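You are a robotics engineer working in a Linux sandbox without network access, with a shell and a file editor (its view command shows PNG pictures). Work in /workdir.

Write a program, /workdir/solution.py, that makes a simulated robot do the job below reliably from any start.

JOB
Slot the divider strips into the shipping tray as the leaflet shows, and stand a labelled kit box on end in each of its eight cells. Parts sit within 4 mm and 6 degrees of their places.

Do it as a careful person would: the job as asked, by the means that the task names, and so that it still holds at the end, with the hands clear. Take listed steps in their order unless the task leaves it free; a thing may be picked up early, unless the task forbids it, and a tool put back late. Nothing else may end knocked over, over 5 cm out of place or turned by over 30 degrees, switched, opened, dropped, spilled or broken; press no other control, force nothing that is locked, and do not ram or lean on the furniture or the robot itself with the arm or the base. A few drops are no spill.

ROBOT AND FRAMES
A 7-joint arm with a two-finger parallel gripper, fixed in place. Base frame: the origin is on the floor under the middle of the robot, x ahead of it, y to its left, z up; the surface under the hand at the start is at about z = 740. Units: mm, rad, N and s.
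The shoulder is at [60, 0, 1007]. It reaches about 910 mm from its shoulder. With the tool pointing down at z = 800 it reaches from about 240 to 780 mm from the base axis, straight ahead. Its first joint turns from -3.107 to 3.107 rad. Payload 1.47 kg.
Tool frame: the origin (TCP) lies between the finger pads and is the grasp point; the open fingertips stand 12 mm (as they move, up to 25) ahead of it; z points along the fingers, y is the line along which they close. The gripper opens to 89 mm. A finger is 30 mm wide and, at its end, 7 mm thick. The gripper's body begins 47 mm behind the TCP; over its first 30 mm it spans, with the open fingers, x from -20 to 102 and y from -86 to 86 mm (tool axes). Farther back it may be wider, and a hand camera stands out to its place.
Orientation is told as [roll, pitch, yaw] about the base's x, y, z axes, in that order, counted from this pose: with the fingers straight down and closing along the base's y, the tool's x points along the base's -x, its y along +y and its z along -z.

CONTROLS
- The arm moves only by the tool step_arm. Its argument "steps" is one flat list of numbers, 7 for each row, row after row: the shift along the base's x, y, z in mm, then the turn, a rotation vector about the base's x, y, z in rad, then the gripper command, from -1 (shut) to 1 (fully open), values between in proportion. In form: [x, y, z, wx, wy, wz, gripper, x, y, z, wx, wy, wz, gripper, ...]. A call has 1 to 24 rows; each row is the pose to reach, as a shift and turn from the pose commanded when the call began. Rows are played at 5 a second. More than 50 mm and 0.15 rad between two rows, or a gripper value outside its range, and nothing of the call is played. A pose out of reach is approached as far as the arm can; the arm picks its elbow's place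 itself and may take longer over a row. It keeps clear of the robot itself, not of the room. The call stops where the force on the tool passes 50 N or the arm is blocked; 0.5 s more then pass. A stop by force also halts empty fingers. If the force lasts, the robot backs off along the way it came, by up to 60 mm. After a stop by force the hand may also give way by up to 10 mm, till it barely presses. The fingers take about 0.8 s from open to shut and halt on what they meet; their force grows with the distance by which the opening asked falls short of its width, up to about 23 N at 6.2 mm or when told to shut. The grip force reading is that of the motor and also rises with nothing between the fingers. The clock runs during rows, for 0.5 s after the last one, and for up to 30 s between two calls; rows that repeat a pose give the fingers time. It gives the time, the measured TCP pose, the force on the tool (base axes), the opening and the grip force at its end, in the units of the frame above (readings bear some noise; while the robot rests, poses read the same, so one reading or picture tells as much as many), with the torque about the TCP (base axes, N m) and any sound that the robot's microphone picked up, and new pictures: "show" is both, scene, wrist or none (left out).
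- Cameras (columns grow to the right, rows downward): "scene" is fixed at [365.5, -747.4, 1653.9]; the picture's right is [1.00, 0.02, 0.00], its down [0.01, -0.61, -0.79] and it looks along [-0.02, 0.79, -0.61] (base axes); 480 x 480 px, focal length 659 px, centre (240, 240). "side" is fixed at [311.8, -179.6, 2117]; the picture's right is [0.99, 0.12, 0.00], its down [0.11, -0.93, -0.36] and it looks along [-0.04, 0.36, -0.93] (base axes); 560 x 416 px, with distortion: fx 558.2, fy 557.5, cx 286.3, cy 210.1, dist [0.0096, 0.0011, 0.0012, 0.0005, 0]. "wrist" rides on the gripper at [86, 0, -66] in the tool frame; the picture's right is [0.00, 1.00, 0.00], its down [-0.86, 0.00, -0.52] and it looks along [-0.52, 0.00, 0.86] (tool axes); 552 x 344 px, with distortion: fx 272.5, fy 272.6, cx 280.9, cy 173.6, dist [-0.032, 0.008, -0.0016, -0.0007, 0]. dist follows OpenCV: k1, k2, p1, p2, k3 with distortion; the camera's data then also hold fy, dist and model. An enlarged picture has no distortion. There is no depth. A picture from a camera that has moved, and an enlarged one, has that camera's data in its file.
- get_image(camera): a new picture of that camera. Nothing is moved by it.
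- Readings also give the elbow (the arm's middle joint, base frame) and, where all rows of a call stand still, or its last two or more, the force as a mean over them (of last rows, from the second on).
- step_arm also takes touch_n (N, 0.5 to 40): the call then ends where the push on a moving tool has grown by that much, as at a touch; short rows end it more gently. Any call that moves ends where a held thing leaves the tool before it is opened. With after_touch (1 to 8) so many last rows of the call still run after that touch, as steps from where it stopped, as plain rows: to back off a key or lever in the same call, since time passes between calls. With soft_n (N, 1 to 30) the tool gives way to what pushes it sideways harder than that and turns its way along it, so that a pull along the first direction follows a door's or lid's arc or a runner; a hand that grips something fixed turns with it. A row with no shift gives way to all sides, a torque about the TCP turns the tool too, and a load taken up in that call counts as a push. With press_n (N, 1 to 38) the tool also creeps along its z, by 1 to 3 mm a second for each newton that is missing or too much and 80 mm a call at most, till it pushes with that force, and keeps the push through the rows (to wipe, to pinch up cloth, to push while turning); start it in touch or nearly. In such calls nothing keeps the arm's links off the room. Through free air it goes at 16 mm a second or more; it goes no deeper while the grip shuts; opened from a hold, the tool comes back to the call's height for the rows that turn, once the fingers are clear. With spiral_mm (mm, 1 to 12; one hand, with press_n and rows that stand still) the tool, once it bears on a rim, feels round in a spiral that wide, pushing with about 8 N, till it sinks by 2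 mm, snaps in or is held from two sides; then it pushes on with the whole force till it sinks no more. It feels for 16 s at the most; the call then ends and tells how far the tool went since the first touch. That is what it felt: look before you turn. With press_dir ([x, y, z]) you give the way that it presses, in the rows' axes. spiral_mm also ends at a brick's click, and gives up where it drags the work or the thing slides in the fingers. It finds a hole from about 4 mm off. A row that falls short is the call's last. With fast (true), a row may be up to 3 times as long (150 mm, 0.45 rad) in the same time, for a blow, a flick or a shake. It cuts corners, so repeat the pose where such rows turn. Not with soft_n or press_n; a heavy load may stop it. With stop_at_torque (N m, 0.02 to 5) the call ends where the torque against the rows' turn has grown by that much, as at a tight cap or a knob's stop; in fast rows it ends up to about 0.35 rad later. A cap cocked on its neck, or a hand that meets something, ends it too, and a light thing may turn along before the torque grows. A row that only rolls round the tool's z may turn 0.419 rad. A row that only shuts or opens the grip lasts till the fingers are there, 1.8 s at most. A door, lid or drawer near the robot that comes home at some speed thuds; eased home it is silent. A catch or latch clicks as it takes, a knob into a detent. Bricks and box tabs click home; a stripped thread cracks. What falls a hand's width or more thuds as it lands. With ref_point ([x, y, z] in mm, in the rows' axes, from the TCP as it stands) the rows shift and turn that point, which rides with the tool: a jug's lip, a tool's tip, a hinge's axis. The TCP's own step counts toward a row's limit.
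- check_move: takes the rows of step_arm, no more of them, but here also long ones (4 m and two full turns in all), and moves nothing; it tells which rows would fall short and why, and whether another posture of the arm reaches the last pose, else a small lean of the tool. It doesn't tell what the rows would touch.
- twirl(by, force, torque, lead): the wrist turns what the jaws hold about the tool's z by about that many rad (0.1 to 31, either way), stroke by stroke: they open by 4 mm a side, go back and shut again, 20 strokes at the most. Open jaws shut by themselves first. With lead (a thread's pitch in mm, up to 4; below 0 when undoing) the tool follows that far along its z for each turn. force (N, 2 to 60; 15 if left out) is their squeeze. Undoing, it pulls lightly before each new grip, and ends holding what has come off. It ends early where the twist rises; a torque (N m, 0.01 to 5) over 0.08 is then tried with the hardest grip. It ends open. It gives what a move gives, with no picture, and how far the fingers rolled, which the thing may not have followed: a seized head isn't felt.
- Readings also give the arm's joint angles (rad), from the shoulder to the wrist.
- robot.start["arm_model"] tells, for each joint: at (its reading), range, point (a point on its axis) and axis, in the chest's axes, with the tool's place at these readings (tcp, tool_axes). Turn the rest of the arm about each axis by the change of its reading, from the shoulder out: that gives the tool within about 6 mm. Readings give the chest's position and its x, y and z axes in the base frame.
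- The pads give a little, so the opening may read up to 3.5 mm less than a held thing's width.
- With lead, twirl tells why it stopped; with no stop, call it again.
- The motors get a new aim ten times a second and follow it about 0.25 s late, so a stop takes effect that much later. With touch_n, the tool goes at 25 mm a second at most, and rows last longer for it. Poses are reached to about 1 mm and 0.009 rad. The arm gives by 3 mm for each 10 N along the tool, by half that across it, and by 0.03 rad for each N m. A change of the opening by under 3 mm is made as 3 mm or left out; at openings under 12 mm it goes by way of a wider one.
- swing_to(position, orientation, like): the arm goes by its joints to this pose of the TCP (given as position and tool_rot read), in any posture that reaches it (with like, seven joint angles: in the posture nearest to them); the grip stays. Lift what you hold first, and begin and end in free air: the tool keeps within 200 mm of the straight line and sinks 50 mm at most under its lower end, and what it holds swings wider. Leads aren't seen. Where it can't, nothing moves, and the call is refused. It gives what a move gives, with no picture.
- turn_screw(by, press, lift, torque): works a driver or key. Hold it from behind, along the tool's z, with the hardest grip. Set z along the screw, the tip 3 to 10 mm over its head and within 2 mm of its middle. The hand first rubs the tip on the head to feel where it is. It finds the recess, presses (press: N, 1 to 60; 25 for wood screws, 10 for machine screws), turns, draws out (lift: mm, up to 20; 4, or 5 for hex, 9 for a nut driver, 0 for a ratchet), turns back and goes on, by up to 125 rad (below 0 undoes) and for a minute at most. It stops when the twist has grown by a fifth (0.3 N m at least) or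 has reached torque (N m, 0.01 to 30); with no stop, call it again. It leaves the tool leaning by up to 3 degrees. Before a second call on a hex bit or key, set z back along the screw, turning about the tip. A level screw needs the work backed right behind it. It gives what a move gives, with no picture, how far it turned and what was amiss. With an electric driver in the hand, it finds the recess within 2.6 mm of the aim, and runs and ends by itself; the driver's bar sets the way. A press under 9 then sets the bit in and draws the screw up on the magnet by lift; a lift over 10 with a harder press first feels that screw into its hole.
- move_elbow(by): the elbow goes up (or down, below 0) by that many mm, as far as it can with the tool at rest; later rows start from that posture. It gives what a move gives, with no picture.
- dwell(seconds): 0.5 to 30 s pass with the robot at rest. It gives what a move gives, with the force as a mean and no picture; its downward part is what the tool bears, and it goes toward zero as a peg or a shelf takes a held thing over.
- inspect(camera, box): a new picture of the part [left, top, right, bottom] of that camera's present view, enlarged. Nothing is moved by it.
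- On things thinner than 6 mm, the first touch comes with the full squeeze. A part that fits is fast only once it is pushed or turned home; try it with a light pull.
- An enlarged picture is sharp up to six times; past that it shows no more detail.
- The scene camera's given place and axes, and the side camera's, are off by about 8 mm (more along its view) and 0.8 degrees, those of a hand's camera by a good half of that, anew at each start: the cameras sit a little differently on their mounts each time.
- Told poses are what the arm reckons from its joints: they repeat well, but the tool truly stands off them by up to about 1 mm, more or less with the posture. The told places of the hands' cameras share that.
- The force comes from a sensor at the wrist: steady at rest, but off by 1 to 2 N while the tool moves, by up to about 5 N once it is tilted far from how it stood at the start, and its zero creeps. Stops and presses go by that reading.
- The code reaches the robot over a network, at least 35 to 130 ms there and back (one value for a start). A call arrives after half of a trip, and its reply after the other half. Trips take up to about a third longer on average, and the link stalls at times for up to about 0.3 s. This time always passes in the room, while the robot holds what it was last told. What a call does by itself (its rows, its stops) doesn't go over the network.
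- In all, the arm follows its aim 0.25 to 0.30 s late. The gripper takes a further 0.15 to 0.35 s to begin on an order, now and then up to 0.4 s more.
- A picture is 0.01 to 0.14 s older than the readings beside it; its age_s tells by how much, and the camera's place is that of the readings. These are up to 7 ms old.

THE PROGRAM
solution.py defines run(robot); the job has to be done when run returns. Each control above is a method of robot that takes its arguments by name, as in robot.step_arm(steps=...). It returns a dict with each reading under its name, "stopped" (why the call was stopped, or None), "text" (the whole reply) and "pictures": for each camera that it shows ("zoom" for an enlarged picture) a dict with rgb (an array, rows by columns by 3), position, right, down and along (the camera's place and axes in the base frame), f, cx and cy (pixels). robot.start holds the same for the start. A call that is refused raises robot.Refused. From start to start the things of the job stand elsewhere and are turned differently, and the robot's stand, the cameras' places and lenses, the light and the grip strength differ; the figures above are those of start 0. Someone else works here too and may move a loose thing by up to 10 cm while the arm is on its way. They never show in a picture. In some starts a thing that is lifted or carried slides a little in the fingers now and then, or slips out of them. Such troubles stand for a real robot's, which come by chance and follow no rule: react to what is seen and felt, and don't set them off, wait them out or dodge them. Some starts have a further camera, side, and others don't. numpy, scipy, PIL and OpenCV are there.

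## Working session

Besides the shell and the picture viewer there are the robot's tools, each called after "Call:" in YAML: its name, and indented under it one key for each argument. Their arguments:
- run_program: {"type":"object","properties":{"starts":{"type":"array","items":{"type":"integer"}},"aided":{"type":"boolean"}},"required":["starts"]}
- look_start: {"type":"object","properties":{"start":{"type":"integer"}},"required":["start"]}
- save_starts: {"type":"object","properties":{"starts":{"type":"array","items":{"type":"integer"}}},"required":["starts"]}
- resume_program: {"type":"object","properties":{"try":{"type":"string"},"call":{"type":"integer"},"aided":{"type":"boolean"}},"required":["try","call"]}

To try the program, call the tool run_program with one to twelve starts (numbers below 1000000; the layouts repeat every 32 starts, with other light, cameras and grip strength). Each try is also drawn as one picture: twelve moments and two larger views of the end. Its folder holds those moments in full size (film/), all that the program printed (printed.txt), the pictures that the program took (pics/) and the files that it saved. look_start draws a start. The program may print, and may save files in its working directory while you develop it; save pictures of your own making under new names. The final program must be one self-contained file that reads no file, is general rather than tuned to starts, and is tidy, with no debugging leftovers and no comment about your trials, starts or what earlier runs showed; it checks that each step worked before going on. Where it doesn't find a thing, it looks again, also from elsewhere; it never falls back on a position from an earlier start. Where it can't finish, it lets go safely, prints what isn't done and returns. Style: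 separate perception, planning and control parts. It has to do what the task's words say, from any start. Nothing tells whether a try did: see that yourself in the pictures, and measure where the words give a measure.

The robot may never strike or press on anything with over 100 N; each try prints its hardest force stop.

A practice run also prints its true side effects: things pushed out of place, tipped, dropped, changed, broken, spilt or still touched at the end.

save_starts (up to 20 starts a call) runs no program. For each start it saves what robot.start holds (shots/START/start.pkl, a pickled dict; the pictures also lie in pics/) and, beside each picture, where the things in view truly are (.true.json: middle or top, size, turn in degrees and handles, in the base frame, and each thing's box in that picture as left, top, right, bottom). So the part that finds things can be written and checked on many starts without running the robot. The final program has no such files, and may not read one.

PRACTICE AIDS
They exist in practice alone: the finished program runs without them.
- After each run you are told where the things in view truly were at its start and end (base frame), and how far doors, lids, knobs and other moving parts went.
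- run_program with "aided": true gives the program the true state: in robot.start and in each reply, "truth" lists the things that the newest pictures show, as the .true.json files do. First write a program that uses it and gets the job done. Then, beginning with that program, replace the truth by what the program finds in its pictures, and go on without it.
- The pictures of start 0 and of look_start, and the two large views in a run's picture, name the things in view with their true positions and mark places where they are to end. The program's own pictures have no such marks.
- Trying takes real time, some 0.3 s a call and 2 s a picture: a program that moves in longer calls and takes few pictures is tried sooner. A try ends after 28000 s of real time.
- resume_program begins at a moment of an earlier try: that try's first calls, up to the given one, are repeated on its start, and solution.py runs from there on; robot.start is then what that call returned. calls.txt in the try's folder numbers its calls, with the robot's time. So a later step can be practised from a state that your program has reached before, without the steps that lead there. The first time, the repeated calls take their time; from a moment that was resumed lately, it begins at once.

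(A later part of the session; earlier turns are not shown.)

View /workdir/viz/a.png

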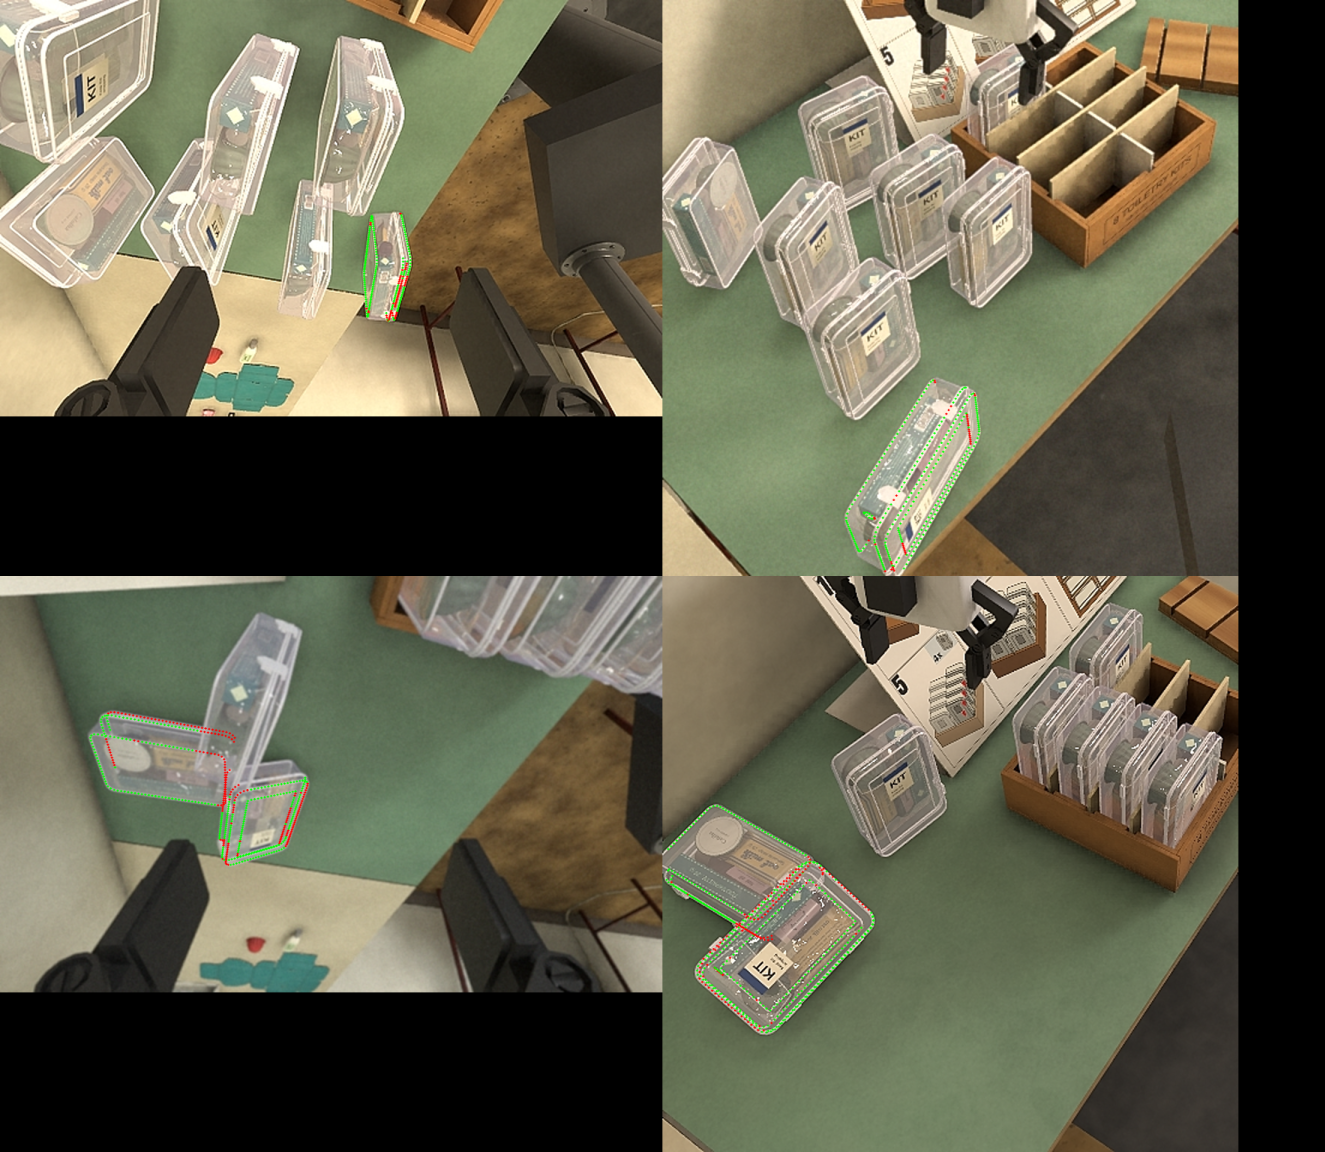

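```bash
cd /workdir && wc -l src/*.py && cat build.sh && cat src/00_geometry.py src/10_models.py src/15_hand.py
```

```text
  135 src/00_geometry.py
  191 src/10_models.py
   77 src/15_hand.py
  264 src/20_fit.py
  210 src/25_find.py
  156 src/27_scene.py
  174 src/30_plan.py
  137 src/40_control.py
  312 src/50_job.py
 1656 total
#!/bin/bash
# build.sh [extra files...]
cd /workdir; cat src/*.py "$@" > solution.py; python3 -m py_compile solution.py && wc -l solution.py
"""Slots four divider strips into a shipping tray and stands a kit box in each of its eight cells.

The file has five parts: geometry and part models, perception, planning, control, and the job
that ties them together. Lengths are in mm, angles in rad, poses are 4 x 4 matrices.
"""
import collections
import contextlib
import functools
import itertools

import cv2
import numpy as np
from scipy import ndimage
from scipy.interpolate import interp1d
from scipy.optimize import least_squares
from scipy.spatial.transform import Rotation, Slerp

# ======================================================================================
# Geometry
# ======================================================================================

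X, Y, Z = np.eye(3)
DEG = np.pi / 180
HALF_TURN = np.diag([-1.0, -1.0, 1.0, 1.0])


def wrap(angle):
    return (angle + np.pi) % (2 * np.pi) - np.pi


def unit(v):
    return v / np.maximum(np.linalg.norm(v, axis=-1, keepdims=True), 1e-9)


def turn(rotvec):
    return Rotation.from_rotvec(rotvec).as_matrix()


def rotvec_of(matrix):
    return Rotation.from_matrix(matrix[:3, :3]).as_rotvec()


def swing_between(a, b):
    """The least turn (rotation vector) that takes one direction to another."""
    axis = np.cross(a, b)
    return unit(axis) * np.arctan2(np.linalg.norm(axis), a @ b)


def pose(place=(0, 0, 0), axes=np.eye(3)):
    result = np.eye(4)
    result[:3, :3], result[:3, 3] = axes, place
    return result


def level_pose(x, y, z, yaw):
    return pose((x, y, z), turn(Z * yaw))


def inverse(frame):
    return pose(-frame[:3, :3].T @ frame[:3, 3], frame[:3, :3].T)


def apply(frame, points):
    return np.asarray(points, float) @ frame[:3, :3].T + frame[:3, 3]


def shifted(frame, shift):
    return pose(frame[:3, 3] + shift, frame[:3, :3])


def turned_about(frame, point, rotvec):
    rotation = turn(rotvec)
    return pose(point - rotation @ point, rotation) @ frame


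def nudged(frame, step):
    """The pose after a small shift (step[:3]) and turn (step[3:]) along its own axes."""
    return frame @ pose(step[:3], turn(step[3:]))


def yaw_of(frame):
    return np.arctan2(frame[1, 0], frame[0, 0])


def tilt_of(frame):
    return np.arccos(np.clip(frame[2, 2], -1, 1))


def apart(a, b):
    """Distance and angle between two poses."""
    return np.linalg.norm(a[:3, 3] - b[:3, 3]), np.linalg.norm(rotvec_of(inverse(a) @ b))


class Block:
    """A cuboid, given by the pose of its middle and its half sizes."""

    def __init__(self, frame, half):
        self.frame, self.half = frame, np.asarray(half, float)

    @classmethod
    def between(cls, low, high):
        low, high = np.asarray(low, float), np.asarray(high, float)
        return cls(pose((low + high) / 2), np.abs(high - low) / 2)

    def at(self, frame):
        return Block(frame @ self.frame, self.half)

    def grown(self, margin):
        return Block(self.frame, self.half + margin)

    def corners(self):
        return apply(self.frame, np.array(list(itertools.product((-1, 1), repeat=3))) * self.half)

    def skin(self, spacing):
        """Points spread over the faces."""
        ticks = [np.linspace(-h, h, int(np.ceil(2 * h / spacing)) + 1) for h in self.half]
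        points = np.stack(np.meshgrid(*ticks), axis=-1).reshape(-1, 3)
        return apply(self.frame, points[np.isclose(np.abs(points), self.half).any(axis=1)])

    def distance(self, points):
        """How far points lie outside (above 0) or inside (below 0)."""
        excess = np.abs(apply(inverse(self.frame), points)) - self.half
        return np.linalg.norm(np.maximum(excess, 0), axis=-1) + np.minimum(excess.max(axis=-1), 0)

    def hides(self, points, eye):
        """Which of the points it hides from the eye."""
        back = inverse(self.frame)
        start = apply(back, points)
        ray = apply(back, eye) - start
        ray[np.abs(ray) < 1e-9] = 1e-9
        a, b = (-self.half - start) / ray, (self.half - start) / ray
        enter, leave = np.minimum(a, b).max(axis=-1), np.maximum(a, b).min(axis=-1)
        return (enter < leave) & (leave > 0) & (enter < 1)


# ======================================================================================
# Part models. A part's origin is the middle of its foot, x runs along it and z points up.
# ======================================================================================

TABLE = 740.0                     # height of the table top
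TRAY_SIZE = (230.0, 216.0, 70.0)
BOX_SIZE = (98.0, 42.0, 150.0)
WALL = 10.0                       # tray wall with its grooved liner
FLOOR = 5.0                       # tray floor, and the bottom of the holder's slots
PITCH = 50.0                      # from one cross strip to the next
GREY, BROWN, WARM = (0.3, 0.4, 0.3), (1.3, -0.5, -0.3), (1.5, 0.0, -1.5)
EDGE, EITHER, BEAD = range(3)     # brighter on its inward side; brighter on either side; a bright line

# Two short lines (their middles, and their common run) of which the first looks brighter from the side
# `facing`. Marks tell a part's top from its foot.
Mark = collections.namedtuple("Mark", "bright dark run facing channel")


class Model:
    """What a part looks like: points on its edges and bright lines, and the blocks that hide them.

    `channel` weighs red, green and blue so that the part stands out bright.
    """

    def __init__(self, name, size, channel, spacing):
        self.name, self.size = name, np.asarray(size, float)
        self.channel, self.spacing = tuple(channel), spacing
        self.hull = Block(pose(Z * self.size[2] / 2), self.size / 2)
        self.opaque, self.straights, self.marks = [], [], []
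        self.points, self.tangents, self.across, self.facing = (np.zeros((0, 3)) for _ in range(4))
        self.widths, self.weights, self.kinds = np.zeros(0), np.zeros(0), np.zeros(0, int)

    def skin(self):
        return self.hull.skin(8.0)

    def add(self, kind, corners, across=(0, 0, 0), width=0.0, facing=(0, 0, 0), weight=1.0):
        """A line through the corners, which shows only from the side `facing` if that is given.

        `across` points inward from an edge, or draws a bead out sideways.
        """
        corners = np.asarray(corners, float)
        lengths = np.linalg.norm(np.diff(corners, axis=0), axis=1)
        marks = np.concatenate([[0], np.cumsum(lengths)])
        count = max(3, int(round(marks[-1] / self.spacing)))
        where = (np.arange(count) + 0.5) / count * marks[-1]
        piece = np.searchsorted(marks, where) - 1
        tangents = unit(np.diff(corners, axis=0))[piece]
        self.points = np.vstack([self.points, corners[piece] + tangents * (where - marks[piece])[:, None]])
        self.tangents = np.vstack([self.tangents, tangents])
        self.across = np.vstack([self.across, np.tile(across, (count, 1))])
        self.facing = np.vstack([self.facing, np.tile(facing, (count, 1))])
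        self.widths = np.append(self.widths, np.full(count, width))
        self.weights = np.append(self.weights, np.full(count, weight))
        self.kinds = np.append(self.kinds, np.full(count, kind))
        self.straights += [corners[k:k + 2] for k in np.flatnonzero(lengths > 30)]

    def outline(self, kind, corners):
        """The sides of a rectangle."""
        corners = np.asarray(corners, float)
        for a, b in zip(corners, np.roll(corners, -1, axis=0)):
            self.add(kind, [a, b], unit(corners.mean(axis=0) - (a + b) / 2))


def tray_model(contents=()):
    """The tray with the parts that are seated in it. Its rim doesn't stand out from its outer faces."""
    model = Model("tray", TRAY_SIZE, BROWN, 4.0)
    height = Z * TRAY_SIZE[2]
    for out, along, grooves in ((X, Y, (-PITCH, 0, PITCH)), (Y, X, (0,))):
        half_out, half_along = model.hull.half @ out, model.hull.half @ along
        for side in (out, -out):
            outer, inner = side * half_out + height, side * (half_out - WALL) + height
            ends = [outer - along * half_along, outer + along * half_along]
            model.add(EDGE, ends, -side, facing=-side)
            model.add(EDGE, ends - height, Z, facing=side)
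            stops = [WALL - half_along - 4, *grooves, half_along - WALL + 4]
            for a, b in zip(stops, stops[1:]):
                model.add(EDGE, [inner + along * (a + 7), inner + along * (b - 7)], side)
            model.opaque.append(Block.between(inner - along * half_along - height, ends[1]))
    model.opaque += [part.block for part in contents]
    strips = [part for part in contents if part.model is not BOX]
    if len(strips) == 4:
        for strip, side, half in itertools.product(strips, (-1, 1), (-1, 1)):
            ends = apply(strip.block.frame, strip.block.half * [(0.05 * half, side, 1), (0.9 * half, side, 1)])
            if all(box.block.distance(ends).max() > 9 for box in contents if box.model is BOX):
                model.add(EDGE, ends, -side * strip.frame[:3, 1])
    return model


def strip_model(name, length, upper_slots, lower_slots):
    model = Model(name, (length, 4.0, 88.0), GREY, 4.0)
    model.opaque.append(model.hull)
    end, face, top = length / 2, 2.0, 88.0
    stops = [-end - 6, *upper_slots, end + 6]
    for side in (-1, 1):
        y, x = side * face, side * end
        for a, b in zip(stops, stops[1:]):
            model.add(EDGE, [(a + 7, y, top), (b - 7, y, top)], -side * Y)
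        model.add(EDGE, [(x, -0.6, top), (x, 0.6, top)], -side * X, weight=5.0)
        model.add(EITHER, [(x, -0.6, 0), (x, 0.6, 0)], weight=5.0)
        model.add(EITHER, [(-end, y, top), (-end, y, 0), (end, y, 0), (end, y, top)])
        for slots, low, high in ((upper_slots, top / 2, top - 4), (lower_slots, 4, top / 2)):
            for slot, flank in itertools.product(slots, (-2.75, 2.75)):
                model.add(EITHER, [(slot + flank, y, low), (slot + flank, y, high)])
                gap = np.array([slot, y, (low + high) / 2])
                model.marks.append(Mark(gap + 3 * flank * X, gap, 14 * Z, side * Y, GREY))
    return model


def rounded_ring(y, left, right, bottom, top, bend):
    """The corners of a rounded rectangle across the y axis."""
    middles = [(right - bend, top - bend), (left + bend, top - bend),
               (left + bend, bottom + bend), (right - bend, bottom + bend)]
    ring = [(x + bend * np.cos(angle), y, z + bend * np.sin(angle))
            for quarter, (x, z) in enumerate(middles)
            for angle in (quarter + np.linspace(0, 1, 5)) * np.pi / 2]
    return ring + ring[:1]


def box_model():
    """A clear box with its lid and label toward -y and its latches toward x.

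    Inside are a tan carton and a teal one, which has a pale diamond on its top.
    """
    model = Model("kit box", BOX_SIZE, (0.5, 0.0, 0.5), 4.0)
    model.opaque.append(Block.between((-40, -17, -2), (38, 17, 131)))
    model.add(BEAD, rounded_ring(20.1, -42.6, 40.4, 5.1, 144.9, 8.8), width=1.7)
    model.add(BEAD, rounded_ring(-10.4, -47.8, 46.1, 0.2, 149.8, 13.5), 2 * Y, width=2.0)
    model.add(BEAD, rounded_ring(-19.6, -46.3, 44.1, 1.8, 148.2, 11.4), width=2.5)
    model.add(BEAD, rounded_ring(-20.2, -31.7, 29.5, 18.5, 131.5, 2.0), width=1.2)
    diamond = np.array([28.3, 6.7, 132.6])
    model.outline(EDGE, [diamond + 6.1 * tip for tip in (X, Y, -X, -Y)])
    model.marks = [Mark((9, -20.5, 94), (-10, -20.5, 56), 6 * Z, -Y, GREY),
                   Mark((-28, -5, 75), (28, -4, 75), 25 * Z, -Y, WARM),
                   Mark((-15, 15, 66), (28, 17, 66), 22 * Z, Y, WARM),
                   Mark((48, -4, 116), (48, -4, 95), 4 * Z, X, GREY),
                   Mark((48, -4, 32), (48, -4, 53), 4 * Z, X, GREY),
                   Mark((-39, 5, 75), (-45, 20, 75), 20 * Z, -X, WARM),
                   Mark(diamond, diamond + (7, 7, 0), 2 * X, Z, GREY)]
    return model


def leaflet_model():
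    """An A3 board that leans back; its origin is the middle of its lower edge."""
    model = Model("leaflet", (420.0, 4.0, 297.0), GREY, 10.0)
    lean = pose(4.8 * Z, turn(-29.3 * DEG * X))
    model.hull = model.hull.at(lean)
    model.outline(EDGE, apply(lean, [(-210, 0, 0), (210, 0, 0), (210, 0, 297), (-210, 0, 297)]))
    return model


def holder_model():
    """The wooden block in whose slots the strips stand."""
    model = Model("strip holder", (120.0, 230.0, 22.0), BROWN, 4.0)
    model.opaque.append(model.hull)
    model.outline(EDGE, [(-60, -115, 22), (60, -115, 22), (60, 115, 22), (-60, 115, 22)])
    return model


class Thing:
    """A model at a pose."""

    def __init__(self, model, frame):
        self.model, self.frame = model, frame

    @property
    def block(self):
        return self.model.hull.at(self.frame)

    @property
    def middle(self):
        return self.block.frame[:3, 3]

    def overlaps(self, other):
        """Whether the two can't both be there."""
        core = Block(self.block.frame, np.maximum(self.block.half - 7, 0.1))
        return other.block.distance(core.skin(8.0)).min() < 3


TRAY, BOX, LEAFLET, HOLDER = tray_model(), box_model(), leaflet_model(), holder_model()
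WHITE = strip_model("white strip", 203.0, (-PITCH, 0, PITCH), ())
BEIGE = strip_model("beige strip", 217.0, (), (0,))

# The places in the tray's frame, in the leaflet's order: the white strip, the beige strips across
# it, the left column of boxes and then the right one, with their labels to the front.
PLACES = [Thing(WHITE, level_pose(0, 0, FLOOR + 2, 90 * DEG)),
          *(Thing(BEIGE, level_pose(0, row * PITCH, FLOOR + 2, 0)) for row in (1, 0, -1)),
          *(Thing(BOX, level_pose(x, row * PITCH, FLOOR, 0))
            for x in (-53.5, 53.5) for row in (1.5, 0.5, -0.5, -1.5))]


# ======================================================================================
# Model of the arm and the hand
# ======================================================================================

SHOULDER = np.array([60.0, 0.0, 1007.0])
FULL_OPENING = 89.0
MAST_BEARING = 97 * DEG   # beyond this, the elbow comes near the mast on the robot's stand


def fingertips(opening):
    """How far the fingertips stand ahead of the TCP; the fingers swing on 55 mm links."""
    return np.sqrt(55 ** 2 - (opening / 2 - 9) ** 2) - 30


def finger_blocks(opening):
    """The fingers in the tool frame: their thin ends, their shanks and their knuckles."""
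    tip, inside = fingertips(opening), opening / 2
    return [Block.between((-half_width, side * inside, tip - start), (half_width, side * (inside + thick), tip - end))
            for side in (-1, 1)
            for half_width, thick, start, end in ((15, 7, 0, 7), (16, 12, 7, 40), (20, 32, 40, 75))]


def body_blocks(opening):
    """The fingers' links, the gripper's body, the camera and the wrist, in the tool frame."""
    links = opening / 2 + 42
    return [Block.between((-20, -links, -110), (20, links, -47)), Block.between((-40, -65, -175), (40, 65, -77)),
            Block.between((20, -48, -110), (108, 48, -47)), Block.between((-50, -50, -300), (50, 50, -175))]


@functools.lru_cache
def hand_points(opening):
    return np.vstack([block.skin(7.0) for block in finger_blocks(opening)]
                     + [block.skin(16.0) for block in body_blocks(opening)])


def arm_blocks(tool, elbow):
    """The column, the upper arm and the forearm, roughly."""
    joints = [np.r_[SHOULDER[:2], TABLE], SHOULDER, np.asarray(elbow), apply(tool, -247 * Z)]
    return [Block(pose((a + b) / 2, turn(swing_between(Z, b - a))), (65, 65, np.linalg.norm(b - a) / 2 + 50))
            for a, b in zip(joints, joints[1:])]


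def pointing_down(heading):
    """Tool axes with the fingers straight down and the camera's side toward `heading`."""
    return turn(Z * heading) @ np.diag([1.0, -1.0, -1.0])


def lean_and_heading(tool):
    """Splits a tool's orientation into a lean (rotation vector) and the heading before that lean."""
    lean = swing_between(-Z, tool[:3, 2])
    return lean, yaw_of(turn(-lean) @ tool[:3, :3])


def bearing(point):
    return np.arctan2(point[1] - SHOULDER[1], point[0] - SHOULDER[0])


def radius(point):
    return np.hypot(point[0] - SHOULDER[0], point[1] - SHOULDER[1])


def polar(angle, distance, height):
    return np.array([SHOULDER[0] + distance * np.cos(angle), SHOULDER[1] + distance * np.sin(angle), height])


def twist(tool):
    """How far the last joint is wound from the middle of its range."""
    return wrap(lean_and_heading(tool)[1] - bearing(tool[:3, 3] - 247 * tool[:3, 2]))


def spare_reach(tool):
    """How much further the arm could stretch at this tool pose."""
    last_joint = tool[:3, 3] - 247 * tool[:3, 2] - SHOULDER
    along = last_joint @ tool[:3, 2]
    return 644 - np.hypot(along, np.linalg.norm(last_joint - along * tool[:3, 2]) - 76)
```

```bash
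cd /workdir && cat src/20_fit.py src/25_find.py
```

```text
# ======================================================================================
# Perception: pictures, and fitting a model to them
# ======================================================================================

class View:
    """An undistorted picture with its camera. `mount` corrects the camera's told pose."""

    def __init__(self, picture, mount, screens=()):
        self.rgb = np.asarray(picture["rgb"], np.float32)
        axes = np.column_stack([picture[key] for key in ("right", "down", "along")])
        self.told = pose(picture["position"], Rotation.from_matrix(axes).as_matrix())
        self.focal, self.centre = picture["f"], np.array([picture["cx"], picture["cy"]]) - 0.5
        self.mount, self.screens = mount, list(screens)
        self._channels, self._edges = {}, {}

    @property
    def camera(self):
        return self.told @ self.mount

    def project(self, points):
        """Pixels and depths of points."""
        local = apply(inverse(self.camera), points)
        depth = np.maximum(local[..., 2], 1.0)
        return self.centre + self.focal * local[..., :2] / depth[..., None], depth

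    def rays(self, pixels):
        flat = (pixels - self.centre) / self.focal
        return np.concatenate([flat, np.ones_like(flat[..., :1])], axis=-1) @ self.camera[:3, :3].T

    def on_level(self, pixels, height):
        """Where the pixels' rays meet a level plane."""
        rays, eye = self.rays(pixels), self.camera[:3, 3]
        return eye + rays * (height - eye[2]) / np.minimum(rays[..., 2:], -1e-3)

    def open_pixels(self):
        """A mask of the pixels that the hand doesn't hide, less the picture's border."""
        mask = np.zeros(self.rgb.shape[:2], np.uint8)
        mask[2:-2, 2:-2] = 1
        for block in self.screens:
            cv2.fillConvexPoly(mask, cv2.convexHull(np.int32(self.project(block.corners())[0])), 0)
        return mask > 0

    def sees(self, points, blocks=(), border=3):
        """Which points lie in the picture and are hidden neither by the hand nor by the blocks."""
        pixels, depth = self.project(points)
        limit = np.array(self.rgb.shape[1::-1]) - 1 - border
        seen = (depth > 20) & (pixels > border).all(axis=-1) & (pixels < limit).all(axis=-1)
        for block in (*self.screens, *blocks):
            seen[seen] = ~block.hides(points[seen], self.camera[:3, 3])
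        return seen

    def channel(self, weights):
        """A mix of the colours, scaled so that it doesn't depend on the exposure."""
        if weights not in self._channels:
            level = np.percentile(self.rgb[::4, ::4].mean(axis=2), 80) + 5
            self._channels[weights] = self.rgb @ np.float32(weights) / np.float32(level)
        return self._channels[weights]

    def edges(self, weights):
        if weights not in self._edges:
            self._edges[weights] = EdgeMap(self, weights)
        return self._edges[weights]


def sample(image, pixels):
    """The image's values at an array of pixels with two leading axes."""
    pixels = pixels.astype(np.float32)
    return cv2.remap(image, pixels[..., 0], pixels[..., 1], cv2.INTER_LINEAR,
                     borderMode=cv2.BORDER_REPLICATE)


class Scan:
    """How much a picture looks like a model's edges along short lines across each of them."""

    STEP = 0.5        # pixels between samples
    CONTRAST = 0.03   # change of brightness per pixel that counts as half an edge

    def __init__(self, view, model, frame, reach, blocks=()):
        self.view = view
        points = apply(frame, model.points)
        own = [block.grown(-0.3).at(frame) for block in model.opaque]
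        shown = np.sum(model.facing * (apply(inverse(frame), view.camera[:3, 3]) - model.points), axis=1) >= 0
        self.index = np.flatnonzero(shown & view.sees(points, [*own, *blocks]))
        if not len(self.index):
            return
        points, axes = points[self.index], frame[:3, :3]
        self.pixels, depth = view.project(points)
        self.scale = view.focal / depth

        def motion(shift):
            return (view.project(points + 0.01 * shift)[0] - self.pixels) / 0.01

        run = motion(model.tangents[self.index] @ axes.T)
        normal = unit(run[:, ::-1] * [1, -1])
        across = np.sum(motion(model.across[self.index] @ axes.T) * normal, axis=1)
        self.normal = normal * np.where(across < 0, -1, 1)[:, None]
        moves = [*axes.T, *(np.cross(axis, points - frame[:3, 3]) for axis in axes.T)]
        self.slope = np.column_stack([np.sum(motion(m / 50) * 50 * self.normal, axis=1) for m in moves])
        widths, self.weights = model.widths[self.index], np.float32(model.weights[self.index])
        half_width = np.where(widths > 0, np.hypot(widths * self.scale + np.abs(across), 2.0) / 2, 0)
        self.middle = int(np.clip(reach * np.median(self.scale), 4, 120) / self.STEP)
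        self.response = self._respond(view.channel(model.channel), run * min(model.spacing, 4) / 3,
                                      half_width, model.kinds[self.index] != EITHER)

    def _respond(self, image, run, half_width, signed):
        pad = int(half_width.max() / self.STEP) + 8
        offsets = np.arange(-self.middle - pad, self.middle + pad + 1) * self.STEP
        line = self.pixels[:, None] + offsets[:, None] * self.normal[:, None]
        profile = np.mean([sample(image, line + k * run[:, None]) for k in (-1, -0.5, 0, 0.5, 1)], axis=0)
        rise = ndimage.gaussian_filter1d(profile, 0.8 / self.STEP, axis=1, order=1) / self.STEP
        rise[~signed] = np.abs(rise[~signed])
        columns, rows = np.meshgrid(np.arange(pad, len(offsets) - pad), np.arange(len(rise)))
        shift = half_width[:, None] / self.STEP
        up = np.maximum(sample(rise, np.dstack([columns - shift, rows])), 0)
        down = np.maximum(-sample(rise, np.dstack([columns + shift, rows])), 0)
        strength = np.where(shift > 0, np.sqrt(up * down), up)
        return strength / (strength + self.CONTRAST)

    def scores(self, steps, slack):
        """The summed response for each of many small moves of the model."""
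        size = 2 * int(slack * np.median(self.scale) / self.STEP) + 1
        spread = ndimage.maximum_filter1d(self.response ** 2, size, axis=1)
        spread = np.pad(ndimage.uniform_filter1d(spread, size, axis=1), ((0, 0), (1, 1)))
        totals = []
        for some in np.array_split(np.float32(steps), len(steps) // 2000 + 1):
            columns = np.rint(np.float32(self.slope / self.STEP) @ some.T).astype(np.int32)
            columns = np.clip(columns + self.middle + 1, 0, spread.shape[1] - 1)
            totals.append(self.weights @ np.take_along_axis(spread, columns, axis=1))
        return np.concatenate(totals)

    def peaks(self, window):
        """For each point, the offset (pixels) and strength of the best edge near it."""
        r = self.response
        offsets = (np.arange(r.shape[1]) - self.middle) * self.STEP
        is_peak = np.pad((r[:, 1:-1] > r[:, :-2]) & (r[:, 1:-1] >= r[:, 2:]), ((0, 0), (1, 1)))
        best = np.argmax(r ** 2 * is_peak * np.exp(-0.5 * (offsets / window[:, None]) ** 2), axis=1)
        best, rows = np.clip(best, 1, r.shape[1] - 2), np.arange(len(r))
        before, top, after = r[rows, best - 1], r[rows, best], r[rows, best + 1]
        fine = np.clip(0.5 * (before - after) / np.minimum(before - 2 * top + after, -1e-6), -1, 1)
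        return offsets[best] + fine * self.STEP, top * is_peak[rows, best]


class Fit:
    """A model's pose, with the share and number of its visible points that the pictures confirm.

    `doubt` is how far (mm) the model could shift before the pictures would speak against it.
    """

    def __init__(self, model, frame, support=0.0, count=0, doubt=np.inf, matches=()):
        self.model, self.frame, self.support, self.count = model, frame, support, count
        self.doubt, self.matches = doubt, matches
        self.merit = count * (support - 0.25)

    def holds(self, support=0.5, doubt=1.5):
        return self.support >= support and self.count >= 25 and self.doubt <= doubt


def freedom(shifts, degrees, about=np.eye(4)):
    """The ways a model may move, one a row: along and round the axes of a pose in its own frame."""
    pivot, axes = about[:3, 3], about[:3, :3].T
    rows = [[*(shift * axis), 0, 0, 0] for shift, axis in zip(shifts, axes) if shift]
    rows += [np.r_[np.cross(pivot, axis), axis] * angle * DEG for angle, axis in zip(degrees, axes) if angle]
    return np.array(rows)


def on_the_level(frame, shift, degrees):
    """The freedom of a thing that can only slide and turn on what it rests on."""
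    return freedom((shift, shift, 0), (0, 0, degrees), pose(axes=frame[:3, :3].T))


def scans_of(views, model, frame, reach, blocks):
    scans = [Scan(view, model, frame, reach, blocks) for view in views]
    return [scan for scan in scans if len(scan.index)]


def search_pose(views, model, frame, ways, grain, blocks=()):
    """Tries a grid of poses, `grain` mm apart and within `ways` of the given one; gives the best."""
    travel = np.linalg.norm(ways[:, None, :3] + np.cross(ways[:, None, 3:], model.points), axis=2).max(axis=1)
    scans = scans_of(views, model, frame, np.linalg.norm(travel) + grain, blocks)
    if not scans:
        return frame
    ticks = [np.arange(-count, count + 1) / max(count, 1) for count in np.int32(travel / grain)]
    shares = np.stack(np.meshgrid(*ticks), axis=-1).reshape(-1, len(ways))
    total = sum(scan.scores(shares @ ways, grain / 2) for scan in scans)
    return nudged(frame, shares[np.argmax(total * (1 - 0.01 * np.linalg.norm(shares, axis=1)))] @ ways)


def refine_pose(views, model, frame, ways, blocks=(), windows=(1.5, 1.0, 0.6, 0.4, 0.4)):
    """Draws the model onto the nearest edges."""
    moved = np.zeros(len(ways))
    for window in windows:
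        scans = scans_of(views, model, frame, 3 * window, blocks)
        if not scans:
            return Fit(model, frame)
        gates = [np.hypot(window * scan.scale, 0.9) for scan in scans]
        found = [scan.peaks(gate) for scan, gate in zip(scans, gates)]
        offset, strength = (np.concatenate(column) for column in zip(*found))
        gate, slope = np.concatenate(gates), np.vstack([scan.slope for scan in scans]) @ ways.T
        weight = np.concatenate([scan.weights for scan in scans])
        weight = weight * strength ** 2 / (1 + (offset / gate) ** 2) ** 2 / gate ** 2
        stiffness = slope.T @ (slope * weight[:, None]) + np.eye(len(ways))
        step = np.linalg.solve(stiffness, slope.T @ (weight * offset) - moved)
        frame, moved = nudged(frame, step @ ways), moved + step
    level_shifts = (frame[:3, :3] @ ways[:, :3].T)[:2]
    doubt = np.sqrt(np.trace(level_shifts @ np.linalg.solve(stiffness, level_shifts.T)))
    matches = []
    for scan, limit, (shift, power) in zip(scans, gates, found):
        good = (np.abs(shift) < limit) & (power > 0.3)
        pixels = scan.pixels + scan.normal * shift[:, None]
        matches.append((scan.view, scan.index[good], pixels[good], scan.normal[good]))
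    count = sum(len(match[1]) for match in matches)
    return Fit(model, frame, count / len(offset), count, doubt, matches)


def fit_pose(views, model, frame, ways, blocks=(), grain=1.5):
    return refine_pose(views, model, search_pose(views, model, frame, ways, grain, blocks), ways, blocks)


def calibrate_mount(views, tray, blocks=()):
    """Finds how the hand's camera sits on its mount from several views of the tray.

    Gives the mount and the tray's pose, or None if too few of the views show the tray well.
    """
    matches = []
    for view in views:
        rough = search_pose([view], TRAY, tray, freedom((16, 16, 12), (0, 0, 2)), 2.0, blocks)
        fit = refine_pose([view], TRAY, rough, freedom((9, 9, 9), (1, 1, 2)), blocks)
        if fit.support > 0.5 and fit.count > 100:
            matches += fit.matches
    if len(matches) < 3:
        return None
    start = views[0].mount

    def unpack(values):
        return nudged(start, values[:6]), nudged(tray, [*values[6:9], 0, 0, values[9]])

    def errors(values):
        mount, frame = unpack(values)
        wobbles = values[10:].reshape(-1, 6)
        parts = [mount[:3, 3] / [5, 5, 8], rotvec_of(mount) / (0.6 * DEG), [(frame[2, 3] - TABLE) / 0.7],
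                 (wobbles / [0.4, 0.4, 0.4, 0.001, 0.001, 0.001]).ravel()]
        for (view, index, pixels, normal), wobble in zip(matches, wobbles):
            view.mount = nudged(mount, wobble)
            seen = view.project(apply(frame, TRAY.points[index]))[0]
            parts.append(np.sum((seen - pixels) * normal, axis=1))
        return np.concatenate(parts)

    result = least_squares(errors, np.zeros(10 + 6 * len(matches)), x_scale="jac")
    mount, frame = unpack(result.x)
    for view in views:
        view.mount = mount
    return mount, frame


def calibrate_fixed(view, tray, blocks):
    """The move that takes a fixed camera from its told pose to its true one, or None; from its view of the tray."""
    rough = search_pose([view], tray.model, tray.frame, freedom((70, 70, 0), (0, 0, 2), pose(
        axes=tray.frame[:3, :3].T @ view.camera[:3, :3])), 2.5, blocks)
    ways = freedom((8, 8, 14), (1, 1, 1), inverse(rough) @ view.camera)
    fit = refine_pose([view], tray.model, rough, ways, blocks, (3.0, 2.0, 1.5, 1.0, 0.6, 0.4, 0.4))
    trace("fixed camera", tray, fit)
    return tray.frame @ inverse(fit.frame) @ view.camera @ inverse(view.told) if fit.holds(0.5, 5.0) else None


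# ======================================================================================
# Perception: finding parts whose place isn't known
# ======================================================================================

class EdgeMap:
    """A picture's straight edges, and for each direction a half-size map of its edges and bright lines."""

    DIRECTIONS = 16
    CHANCE = 0.3   # a response that speaks neither for nor against a guess

    def __init__(self, view, channel):
        self.view = view
        image = view.channel(channel)
        lines = cv2.createLineSegmentDetector().detect(np.uint8(np.clip(image * 140, 0, 255)))[0]
        lines = np.zeros((0, 2, 2)) if lines is None else lines.reshape(-1, 2, 2)
        self.lines = lines[np.linalg.norm(lines[:, 1] - lines[:, 0], axis=1) > 16]
        dy, dx = (ndimage.gaussian_filter(image, 0.9, order=order) for order in ((1, 0), (0, 1)))
        slope, way = np.hypot(dx, dy), np.arctan2(dy, dx)
        angles = np.arange(self.DIRECTIONS, dtype=np.float32) * np.float32(2 * np.pi / self.DIRECTIONS)
        edges = [slope / (slope + Scan.CONTRAST) * (np.cos(way - angle) > 0.95) for angle in angles]
        near = [cv2.warpAffine(edge, np.float32([[1, 0, 1.5 * np.cos(angle)], [0, 1, 1.5 * np.sin(angle)]]),
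                               image.shape[::-1]) for edge, angle in zip(edges, angles)]
        half = self.DIRECTIONS // 2
        kinds = [edges, np.maximum(edges, np.roll(edges, half, axis=0)),
                 np.sqrt(np.multiply(near, np.roll(near, half, axis=0)))]
        shown = view.open_pixels()[::2, ::2]
        self.maps = np.array([[np.int8((cv2.blur(cv2.dilate(layer, np.ones((5, 5))), (3, 3))[::2, ::2] - self.CHANCE)
                                       * 100 * shown) for layer in kind] for kind in kinds])

    def score(self, model, chosen, frames):
        """How much the picture speaks for each of many poses, going by the chosen model points."""
        local = np.float32(inverse(self.view.camera) @ frames)
        x, y, depth = np.moveaxis(local[:, :3, :3] @ np.float32(model.points[chosen].T) + local[:, :3, 3:], 1, 0)
        depth = np.maximum(depth, 1)
        x, y = x / depth, y / depth

        def in_picture(vectors):
            turned = local[:, :3, :3] @ np.float32(vectors[chosen].T)
            return turned[:, 0] - x * turned[:, 2], turned[:, 1] - y * turned[:, 2]

        (run_x, run_y), (in_x, in_y) = in_picture(model.tangents), in_picture(model.across)
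        normal = np.arctan2(-run_x, run_y) + np.float32(np.pi) * (run_y * in_x < run_x * in_y)
        way = np.rint(normal * (self.DIRECTIONS / 2 / np.pi)).astype(int) % self.DIRECTIONS
        rows, columns = (np.clip(np.rint((value * self.view.focal + centre) / 2), 0, size - 1).astype(int)
                         for value, centre, size in zip((y, x), self.view.centre[::-1], self.maps.shape[2:]))
        eyes = -np.einsum("nij,ni->nj", local[:, :3, :3], local[:, :3, 3])
        shown = eyes @ model.facing[chosen].T >= np.sum(model.facing * model.points, axis=1)[chosen]
        return (self.maps[model.kinds[chosen], way, rows, columns] * shown).sum(axis=1) / (100 * len(chosen))


def seen_from_above(model, frame, points):
    """Which of the model's points lie on its upper side."""
    above = apply(frame, points) + 10 * Z
    hidden = np.zeros(len(above), bool)
    for block in model.opaque:
        hidden |= block.grown(9).at(frame).hides(above, frame[:3, 3] + 1e5 * Z)
    return ~hidden


def level_guesses(edge_map, model, attitude):
    """Poses that lay a level edge of the model, turned and shifted on the level, on a line of the picture."""
    guesses = []
    upper = seen_from_above(model, attitude, np.mean(model.straights, axis=1))
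    for start, end in apply(attitude, model.straights)[upper]:
        if abs(end[2] - start[2]) > 1:
            continue
        length = np.linalg.norm(end - start)
        lines = edge_map.view.on_level(edge_map.lines, start[2])
        lines = np.concatenate([lines, lines[:, ::-1]])
        runs = lines[:, 1] - lines[:, 0]
        lack = length - np.linalg.norm(runs, axis=1)
        keep = (lack > -25) & (lack < 0.7 * length)
        yaws = np.arctan2(runs[keep, 1], runs[keep, 0]) - np.arctan2(*(end - start)[1::-1])
        moves = np.tile(np.eye(4), (len(yaws), 1, 1))
        moves[:, :2, :2] = np.moveaxis([[np.cos(yaws), -np.sin(yaws)], [np.sin(yaws), np.cos(yaws)]], 2, 0)
        for share in (-0.5, 0, 0.5):
            middles = lines[keep].mean(axis=1) + share * lack[keep, None] * unit(runs[keep])
            moves[:, :3, 3] = middles - moves[:, :3, :3] @ ((start + end) / 2)
            guesses.append(moves @ attitude)
    return np.concatenate(guesses)


def best_guesses(views, model, guesses, chosen, count):
    """The best of many guessed poses, no two of them alike."""
    chosen = chosen[::len(chosen) // 90 + 1]
    scores = np.zeros(len(guesses))
    for view, first in itertools.product(views, range(0, len(guesses), 4000)):
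        scores[first:first + 4000] += view.edges(model.channel).score(model, chosen, guesses[first:first + 4000])
    corners = guesses[:, :3, :3] @ model.hull.corners().T + guesses[:, :3, 3:]
    best = []
    while len(best) < count and np.any(scores > 0):
        k = np.argmax(scores)
        best.append(guesses[k])
        scores[np.linalg.norm(corners - corners[k], axis=1).max(axis=1) < 14] = 0
    return best


def find_resting(views, model, attitude, count, blocks=(), wanted=None):
    """Fits of a model that rests in a known attitude at a known height, best first.

    `wanted` tells for an array of middles which of them are of interest.
    """
    guesses = np.concatenate([level_guesses(view.edges(model.channel), model, attitude) for view in views])
    if wanted:
        guesses = guesses[wanted((guesses @ model.hull.frame)[:, :3, 3])]
    upper = np.flatnonzero(seen_from_above(model, attitude, model.points))
    fits = [fit_pose(views, model, guess, on_the_level(guess, 8, 4), blocks, 2.0)
            for guess in best_guesses(views, model, guesses, upper, count)]
    return sorted(fits, key=lambda fit: -fit.merit)


def crossed_lines(first, second):
    """End points of the lines in space that could account for an edge in each of two pictures."""
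    eye, other_eye = first.view.camera[:3, 3], second.view.camera[:3, 3]
    rays, other_rays = first.view.rays(first.lines), second.view.rays(second.lines)
    planes = unit(np.cross(other_rays[:, 0], other_rays[:, 1]))
    depths = (planes @ (other_eye - eye))[:, None] / (np.einsum("nkd,md->nmk", rays, planes) + 1e-9)
    ends = eye + depths[..., None] * rays[:, None]
    runs = second.lines[:, 1] - second.lines[:, 0]
    shares = np.einsum("nmkd,md->nmk", second.view.project(ends)[0] - second.lines[:, :1],
                       runs / np.sum(runs ** 2, axis=1, keepdims=True))
    overlap = np.ptp(np.clip(shares, 0, 1), axis=2) / np.maximum(np.ptp(shares, axis=2), 1)
    lengths = np.linalg.norm(ends[:, :, 1] - ends[:, :, 0], axis=2)
    low = ((ends[..., 2] > TABLE - 5) & (ends[..., 2] < TABLE + 270)).all(axis=2)
    return ends[low & (overlap > 0.35) & (lengths > 35) & (lengths < 225)]


def lines_in_space(views, channel, known, count):
    """The straight edges that most views agree on, less those of the known blocks."""
    maps = [view.edges(channel) for view in views]
    lines = np.concatenate([crossed_lines(a, b) for a, b in itertools.combinations(maps, 2)])
    for block in known:
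        lines = lines[block.distance(lines).max(axis=1) > 4]
    ruler = Model("line", (1, 0, 0), channel, 0.1)
    ruler.add(EITHER, [0 * X, X])
    frames = np.zeros((len(lines), 4, 4))
    frames[:, :3, 0], frames[:, :3, 3], frames[:, 3, 3] = lines[:, 1] - lines[:, 0], lines[:, 0], 1
    votes = np.array([edges.score(ruler, np.arange(10), frames) * edges.view.sees(lines.mean(axis=1), known)
                      for edges in maps])
    scores = votes.sum(axis=0) / (np.sum(votes != 0, axis=0) + 3) * np.linalg.norm(frames[:, :3, 0], axis=1) ** 0.3
    best = []
    while len(best) < count and np.any(scores > 0):
        start, end = lines[np.argmax(scores)]
        best.append((start, end))
        scores[np.linalg.norm(np.cross(lines - start, unit(end - start)), axis=2).max(axis=1) < 5] = 0
    return best


def spun_guesses(model, line):
    """Poses that lay an edge of the model on a line in space, turned about it in small steps."""
    def along(start, end):
        return pose((start + end) / 2, turn(swing_between(X, end - start + 1e-6 * Y)))

    spins = np.array([along(*line) @ pose(axes=turn(X * angle * DEG)) for angle in range(0, 360, 5)])
    guesses = [np.zeros((0, 4, 4))]
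    for start, end in model.straights:
        lack = np.linalg.norm(end - start) - np.linalg.norm(line[1] - line[0])
        if -25 < lack < 0.6 * np.linalg.norm(end - start):
            for slide, way in itertools.product(np.unique(np.round(lack / 8 * np.array([-1, 0, 1]))), (np.eye(4), HALF_TURN)):
                guesses.append(spins @ (pose(4 * slide * X) @ way @ inverse(along(start, end))))
    return np.concatenate(guesses)


def fit_freely(views, model, frame, blocks, shift=6, degrees=4):
    """Fits a model that may be off a little in any way."""
    middle = model.hull.frame
    for ways in (freedom([shift] * 3, (0, degrees, 0), middle), freedom((0, shift, 0), (degrees, 0, degrees), middle)):
        frame = search_pose(views, model, frame, ways, 2.0, blocks)
    return refine_pose(views, model, frame, freedom([shift] * 3, [degrees] * 3, middle), blocks, (2.5, 1.5, 1.0, 0.6, 0.4))


def mark_score(views, model, frame, blocks):
    """How well the model's marks show where they would be at this pose."""
    total = 0.0
    for view, mark in itertools.product(views, model.marks):
        points = apply(frame, np.array([mark.bright, mark.dark])[:, None] + np.outer(np.linspace(-1, 1, 7), mark.run))
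        frontal = unit(view.camera[:3, 3] - points[0, 3]) @ frame[:3, :3] @ mark.facing
        if frontal > 0.25 and view.sees(points, blocks).all():
            bright, dark = sample(view.channel(mark.channel), view.project(points)[0]).mean(axis=1)
            total += frontal * np.clip(bright - dark, -0.3, 0.3)
    return total


def right_way_up(views, model, frame, blocks):
    """Fits a part whose outline is known: its edges tell its front from its back, its marks its top from its foot."""
    def flipped(frame, axis):
        return frame @ turned_about(np.eye(4), model.hull.frame[:3, 3], np.pi * axis)

    frame = max((fit_freely(views, model, flipped(frame, axis), blocks, 4, 2) for axis in (0 * Z, Z)),
                key=lambda fit: fit.merit).frame
    trace(f"  marks {mark_score(views, model, frame, blocks):.2f} {mark_score(views, model, flipped(frame, Y), blocks):.2f}", None)
    frame = max((frame, flipped(frame, Y)), key=lambda frame: mark_score(views, model, frame, blocks))
    return fit_freely(views, model, frame, blocks, 4, 2)


def find_lying(views, model, blocks):
    """The best fit of a model in any attitude, apart from the known blocks."""
    lines = lines_in_space(views, model.channel, blocks, 30)
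    guesses = np.concatenate([spun_guesses(model, line) for line in lines] + [np.zeros((0, 4, 4))])
    corners = np.swapaxes(guesses[:, :3, :3] @ model.hull.corners().T + guesses[:, :3, 3:], 1, 2)
    keep = corners[..., 2].min(axis=1) > TABLE - 10
    for block in blocks:
        keep[keep] = block.distance(corners[keep].mean(axis=1)) > model.hull.half[1] - 6
    fits = [fit_freely(views, model, guess, blocks)
            for guess in best_guesses(views, model, guesses[keep], np.arange(len(model.points)), 10)]
    trace(f"lying {len(lines)} lines {keep.sum()} guesses", None, *fits)
    best = max(fits, key=lambda fit: fit.merit, default=Fit(model, np.eye(4)))
    return right_way_up(views, model, best.frame, blocks)
```

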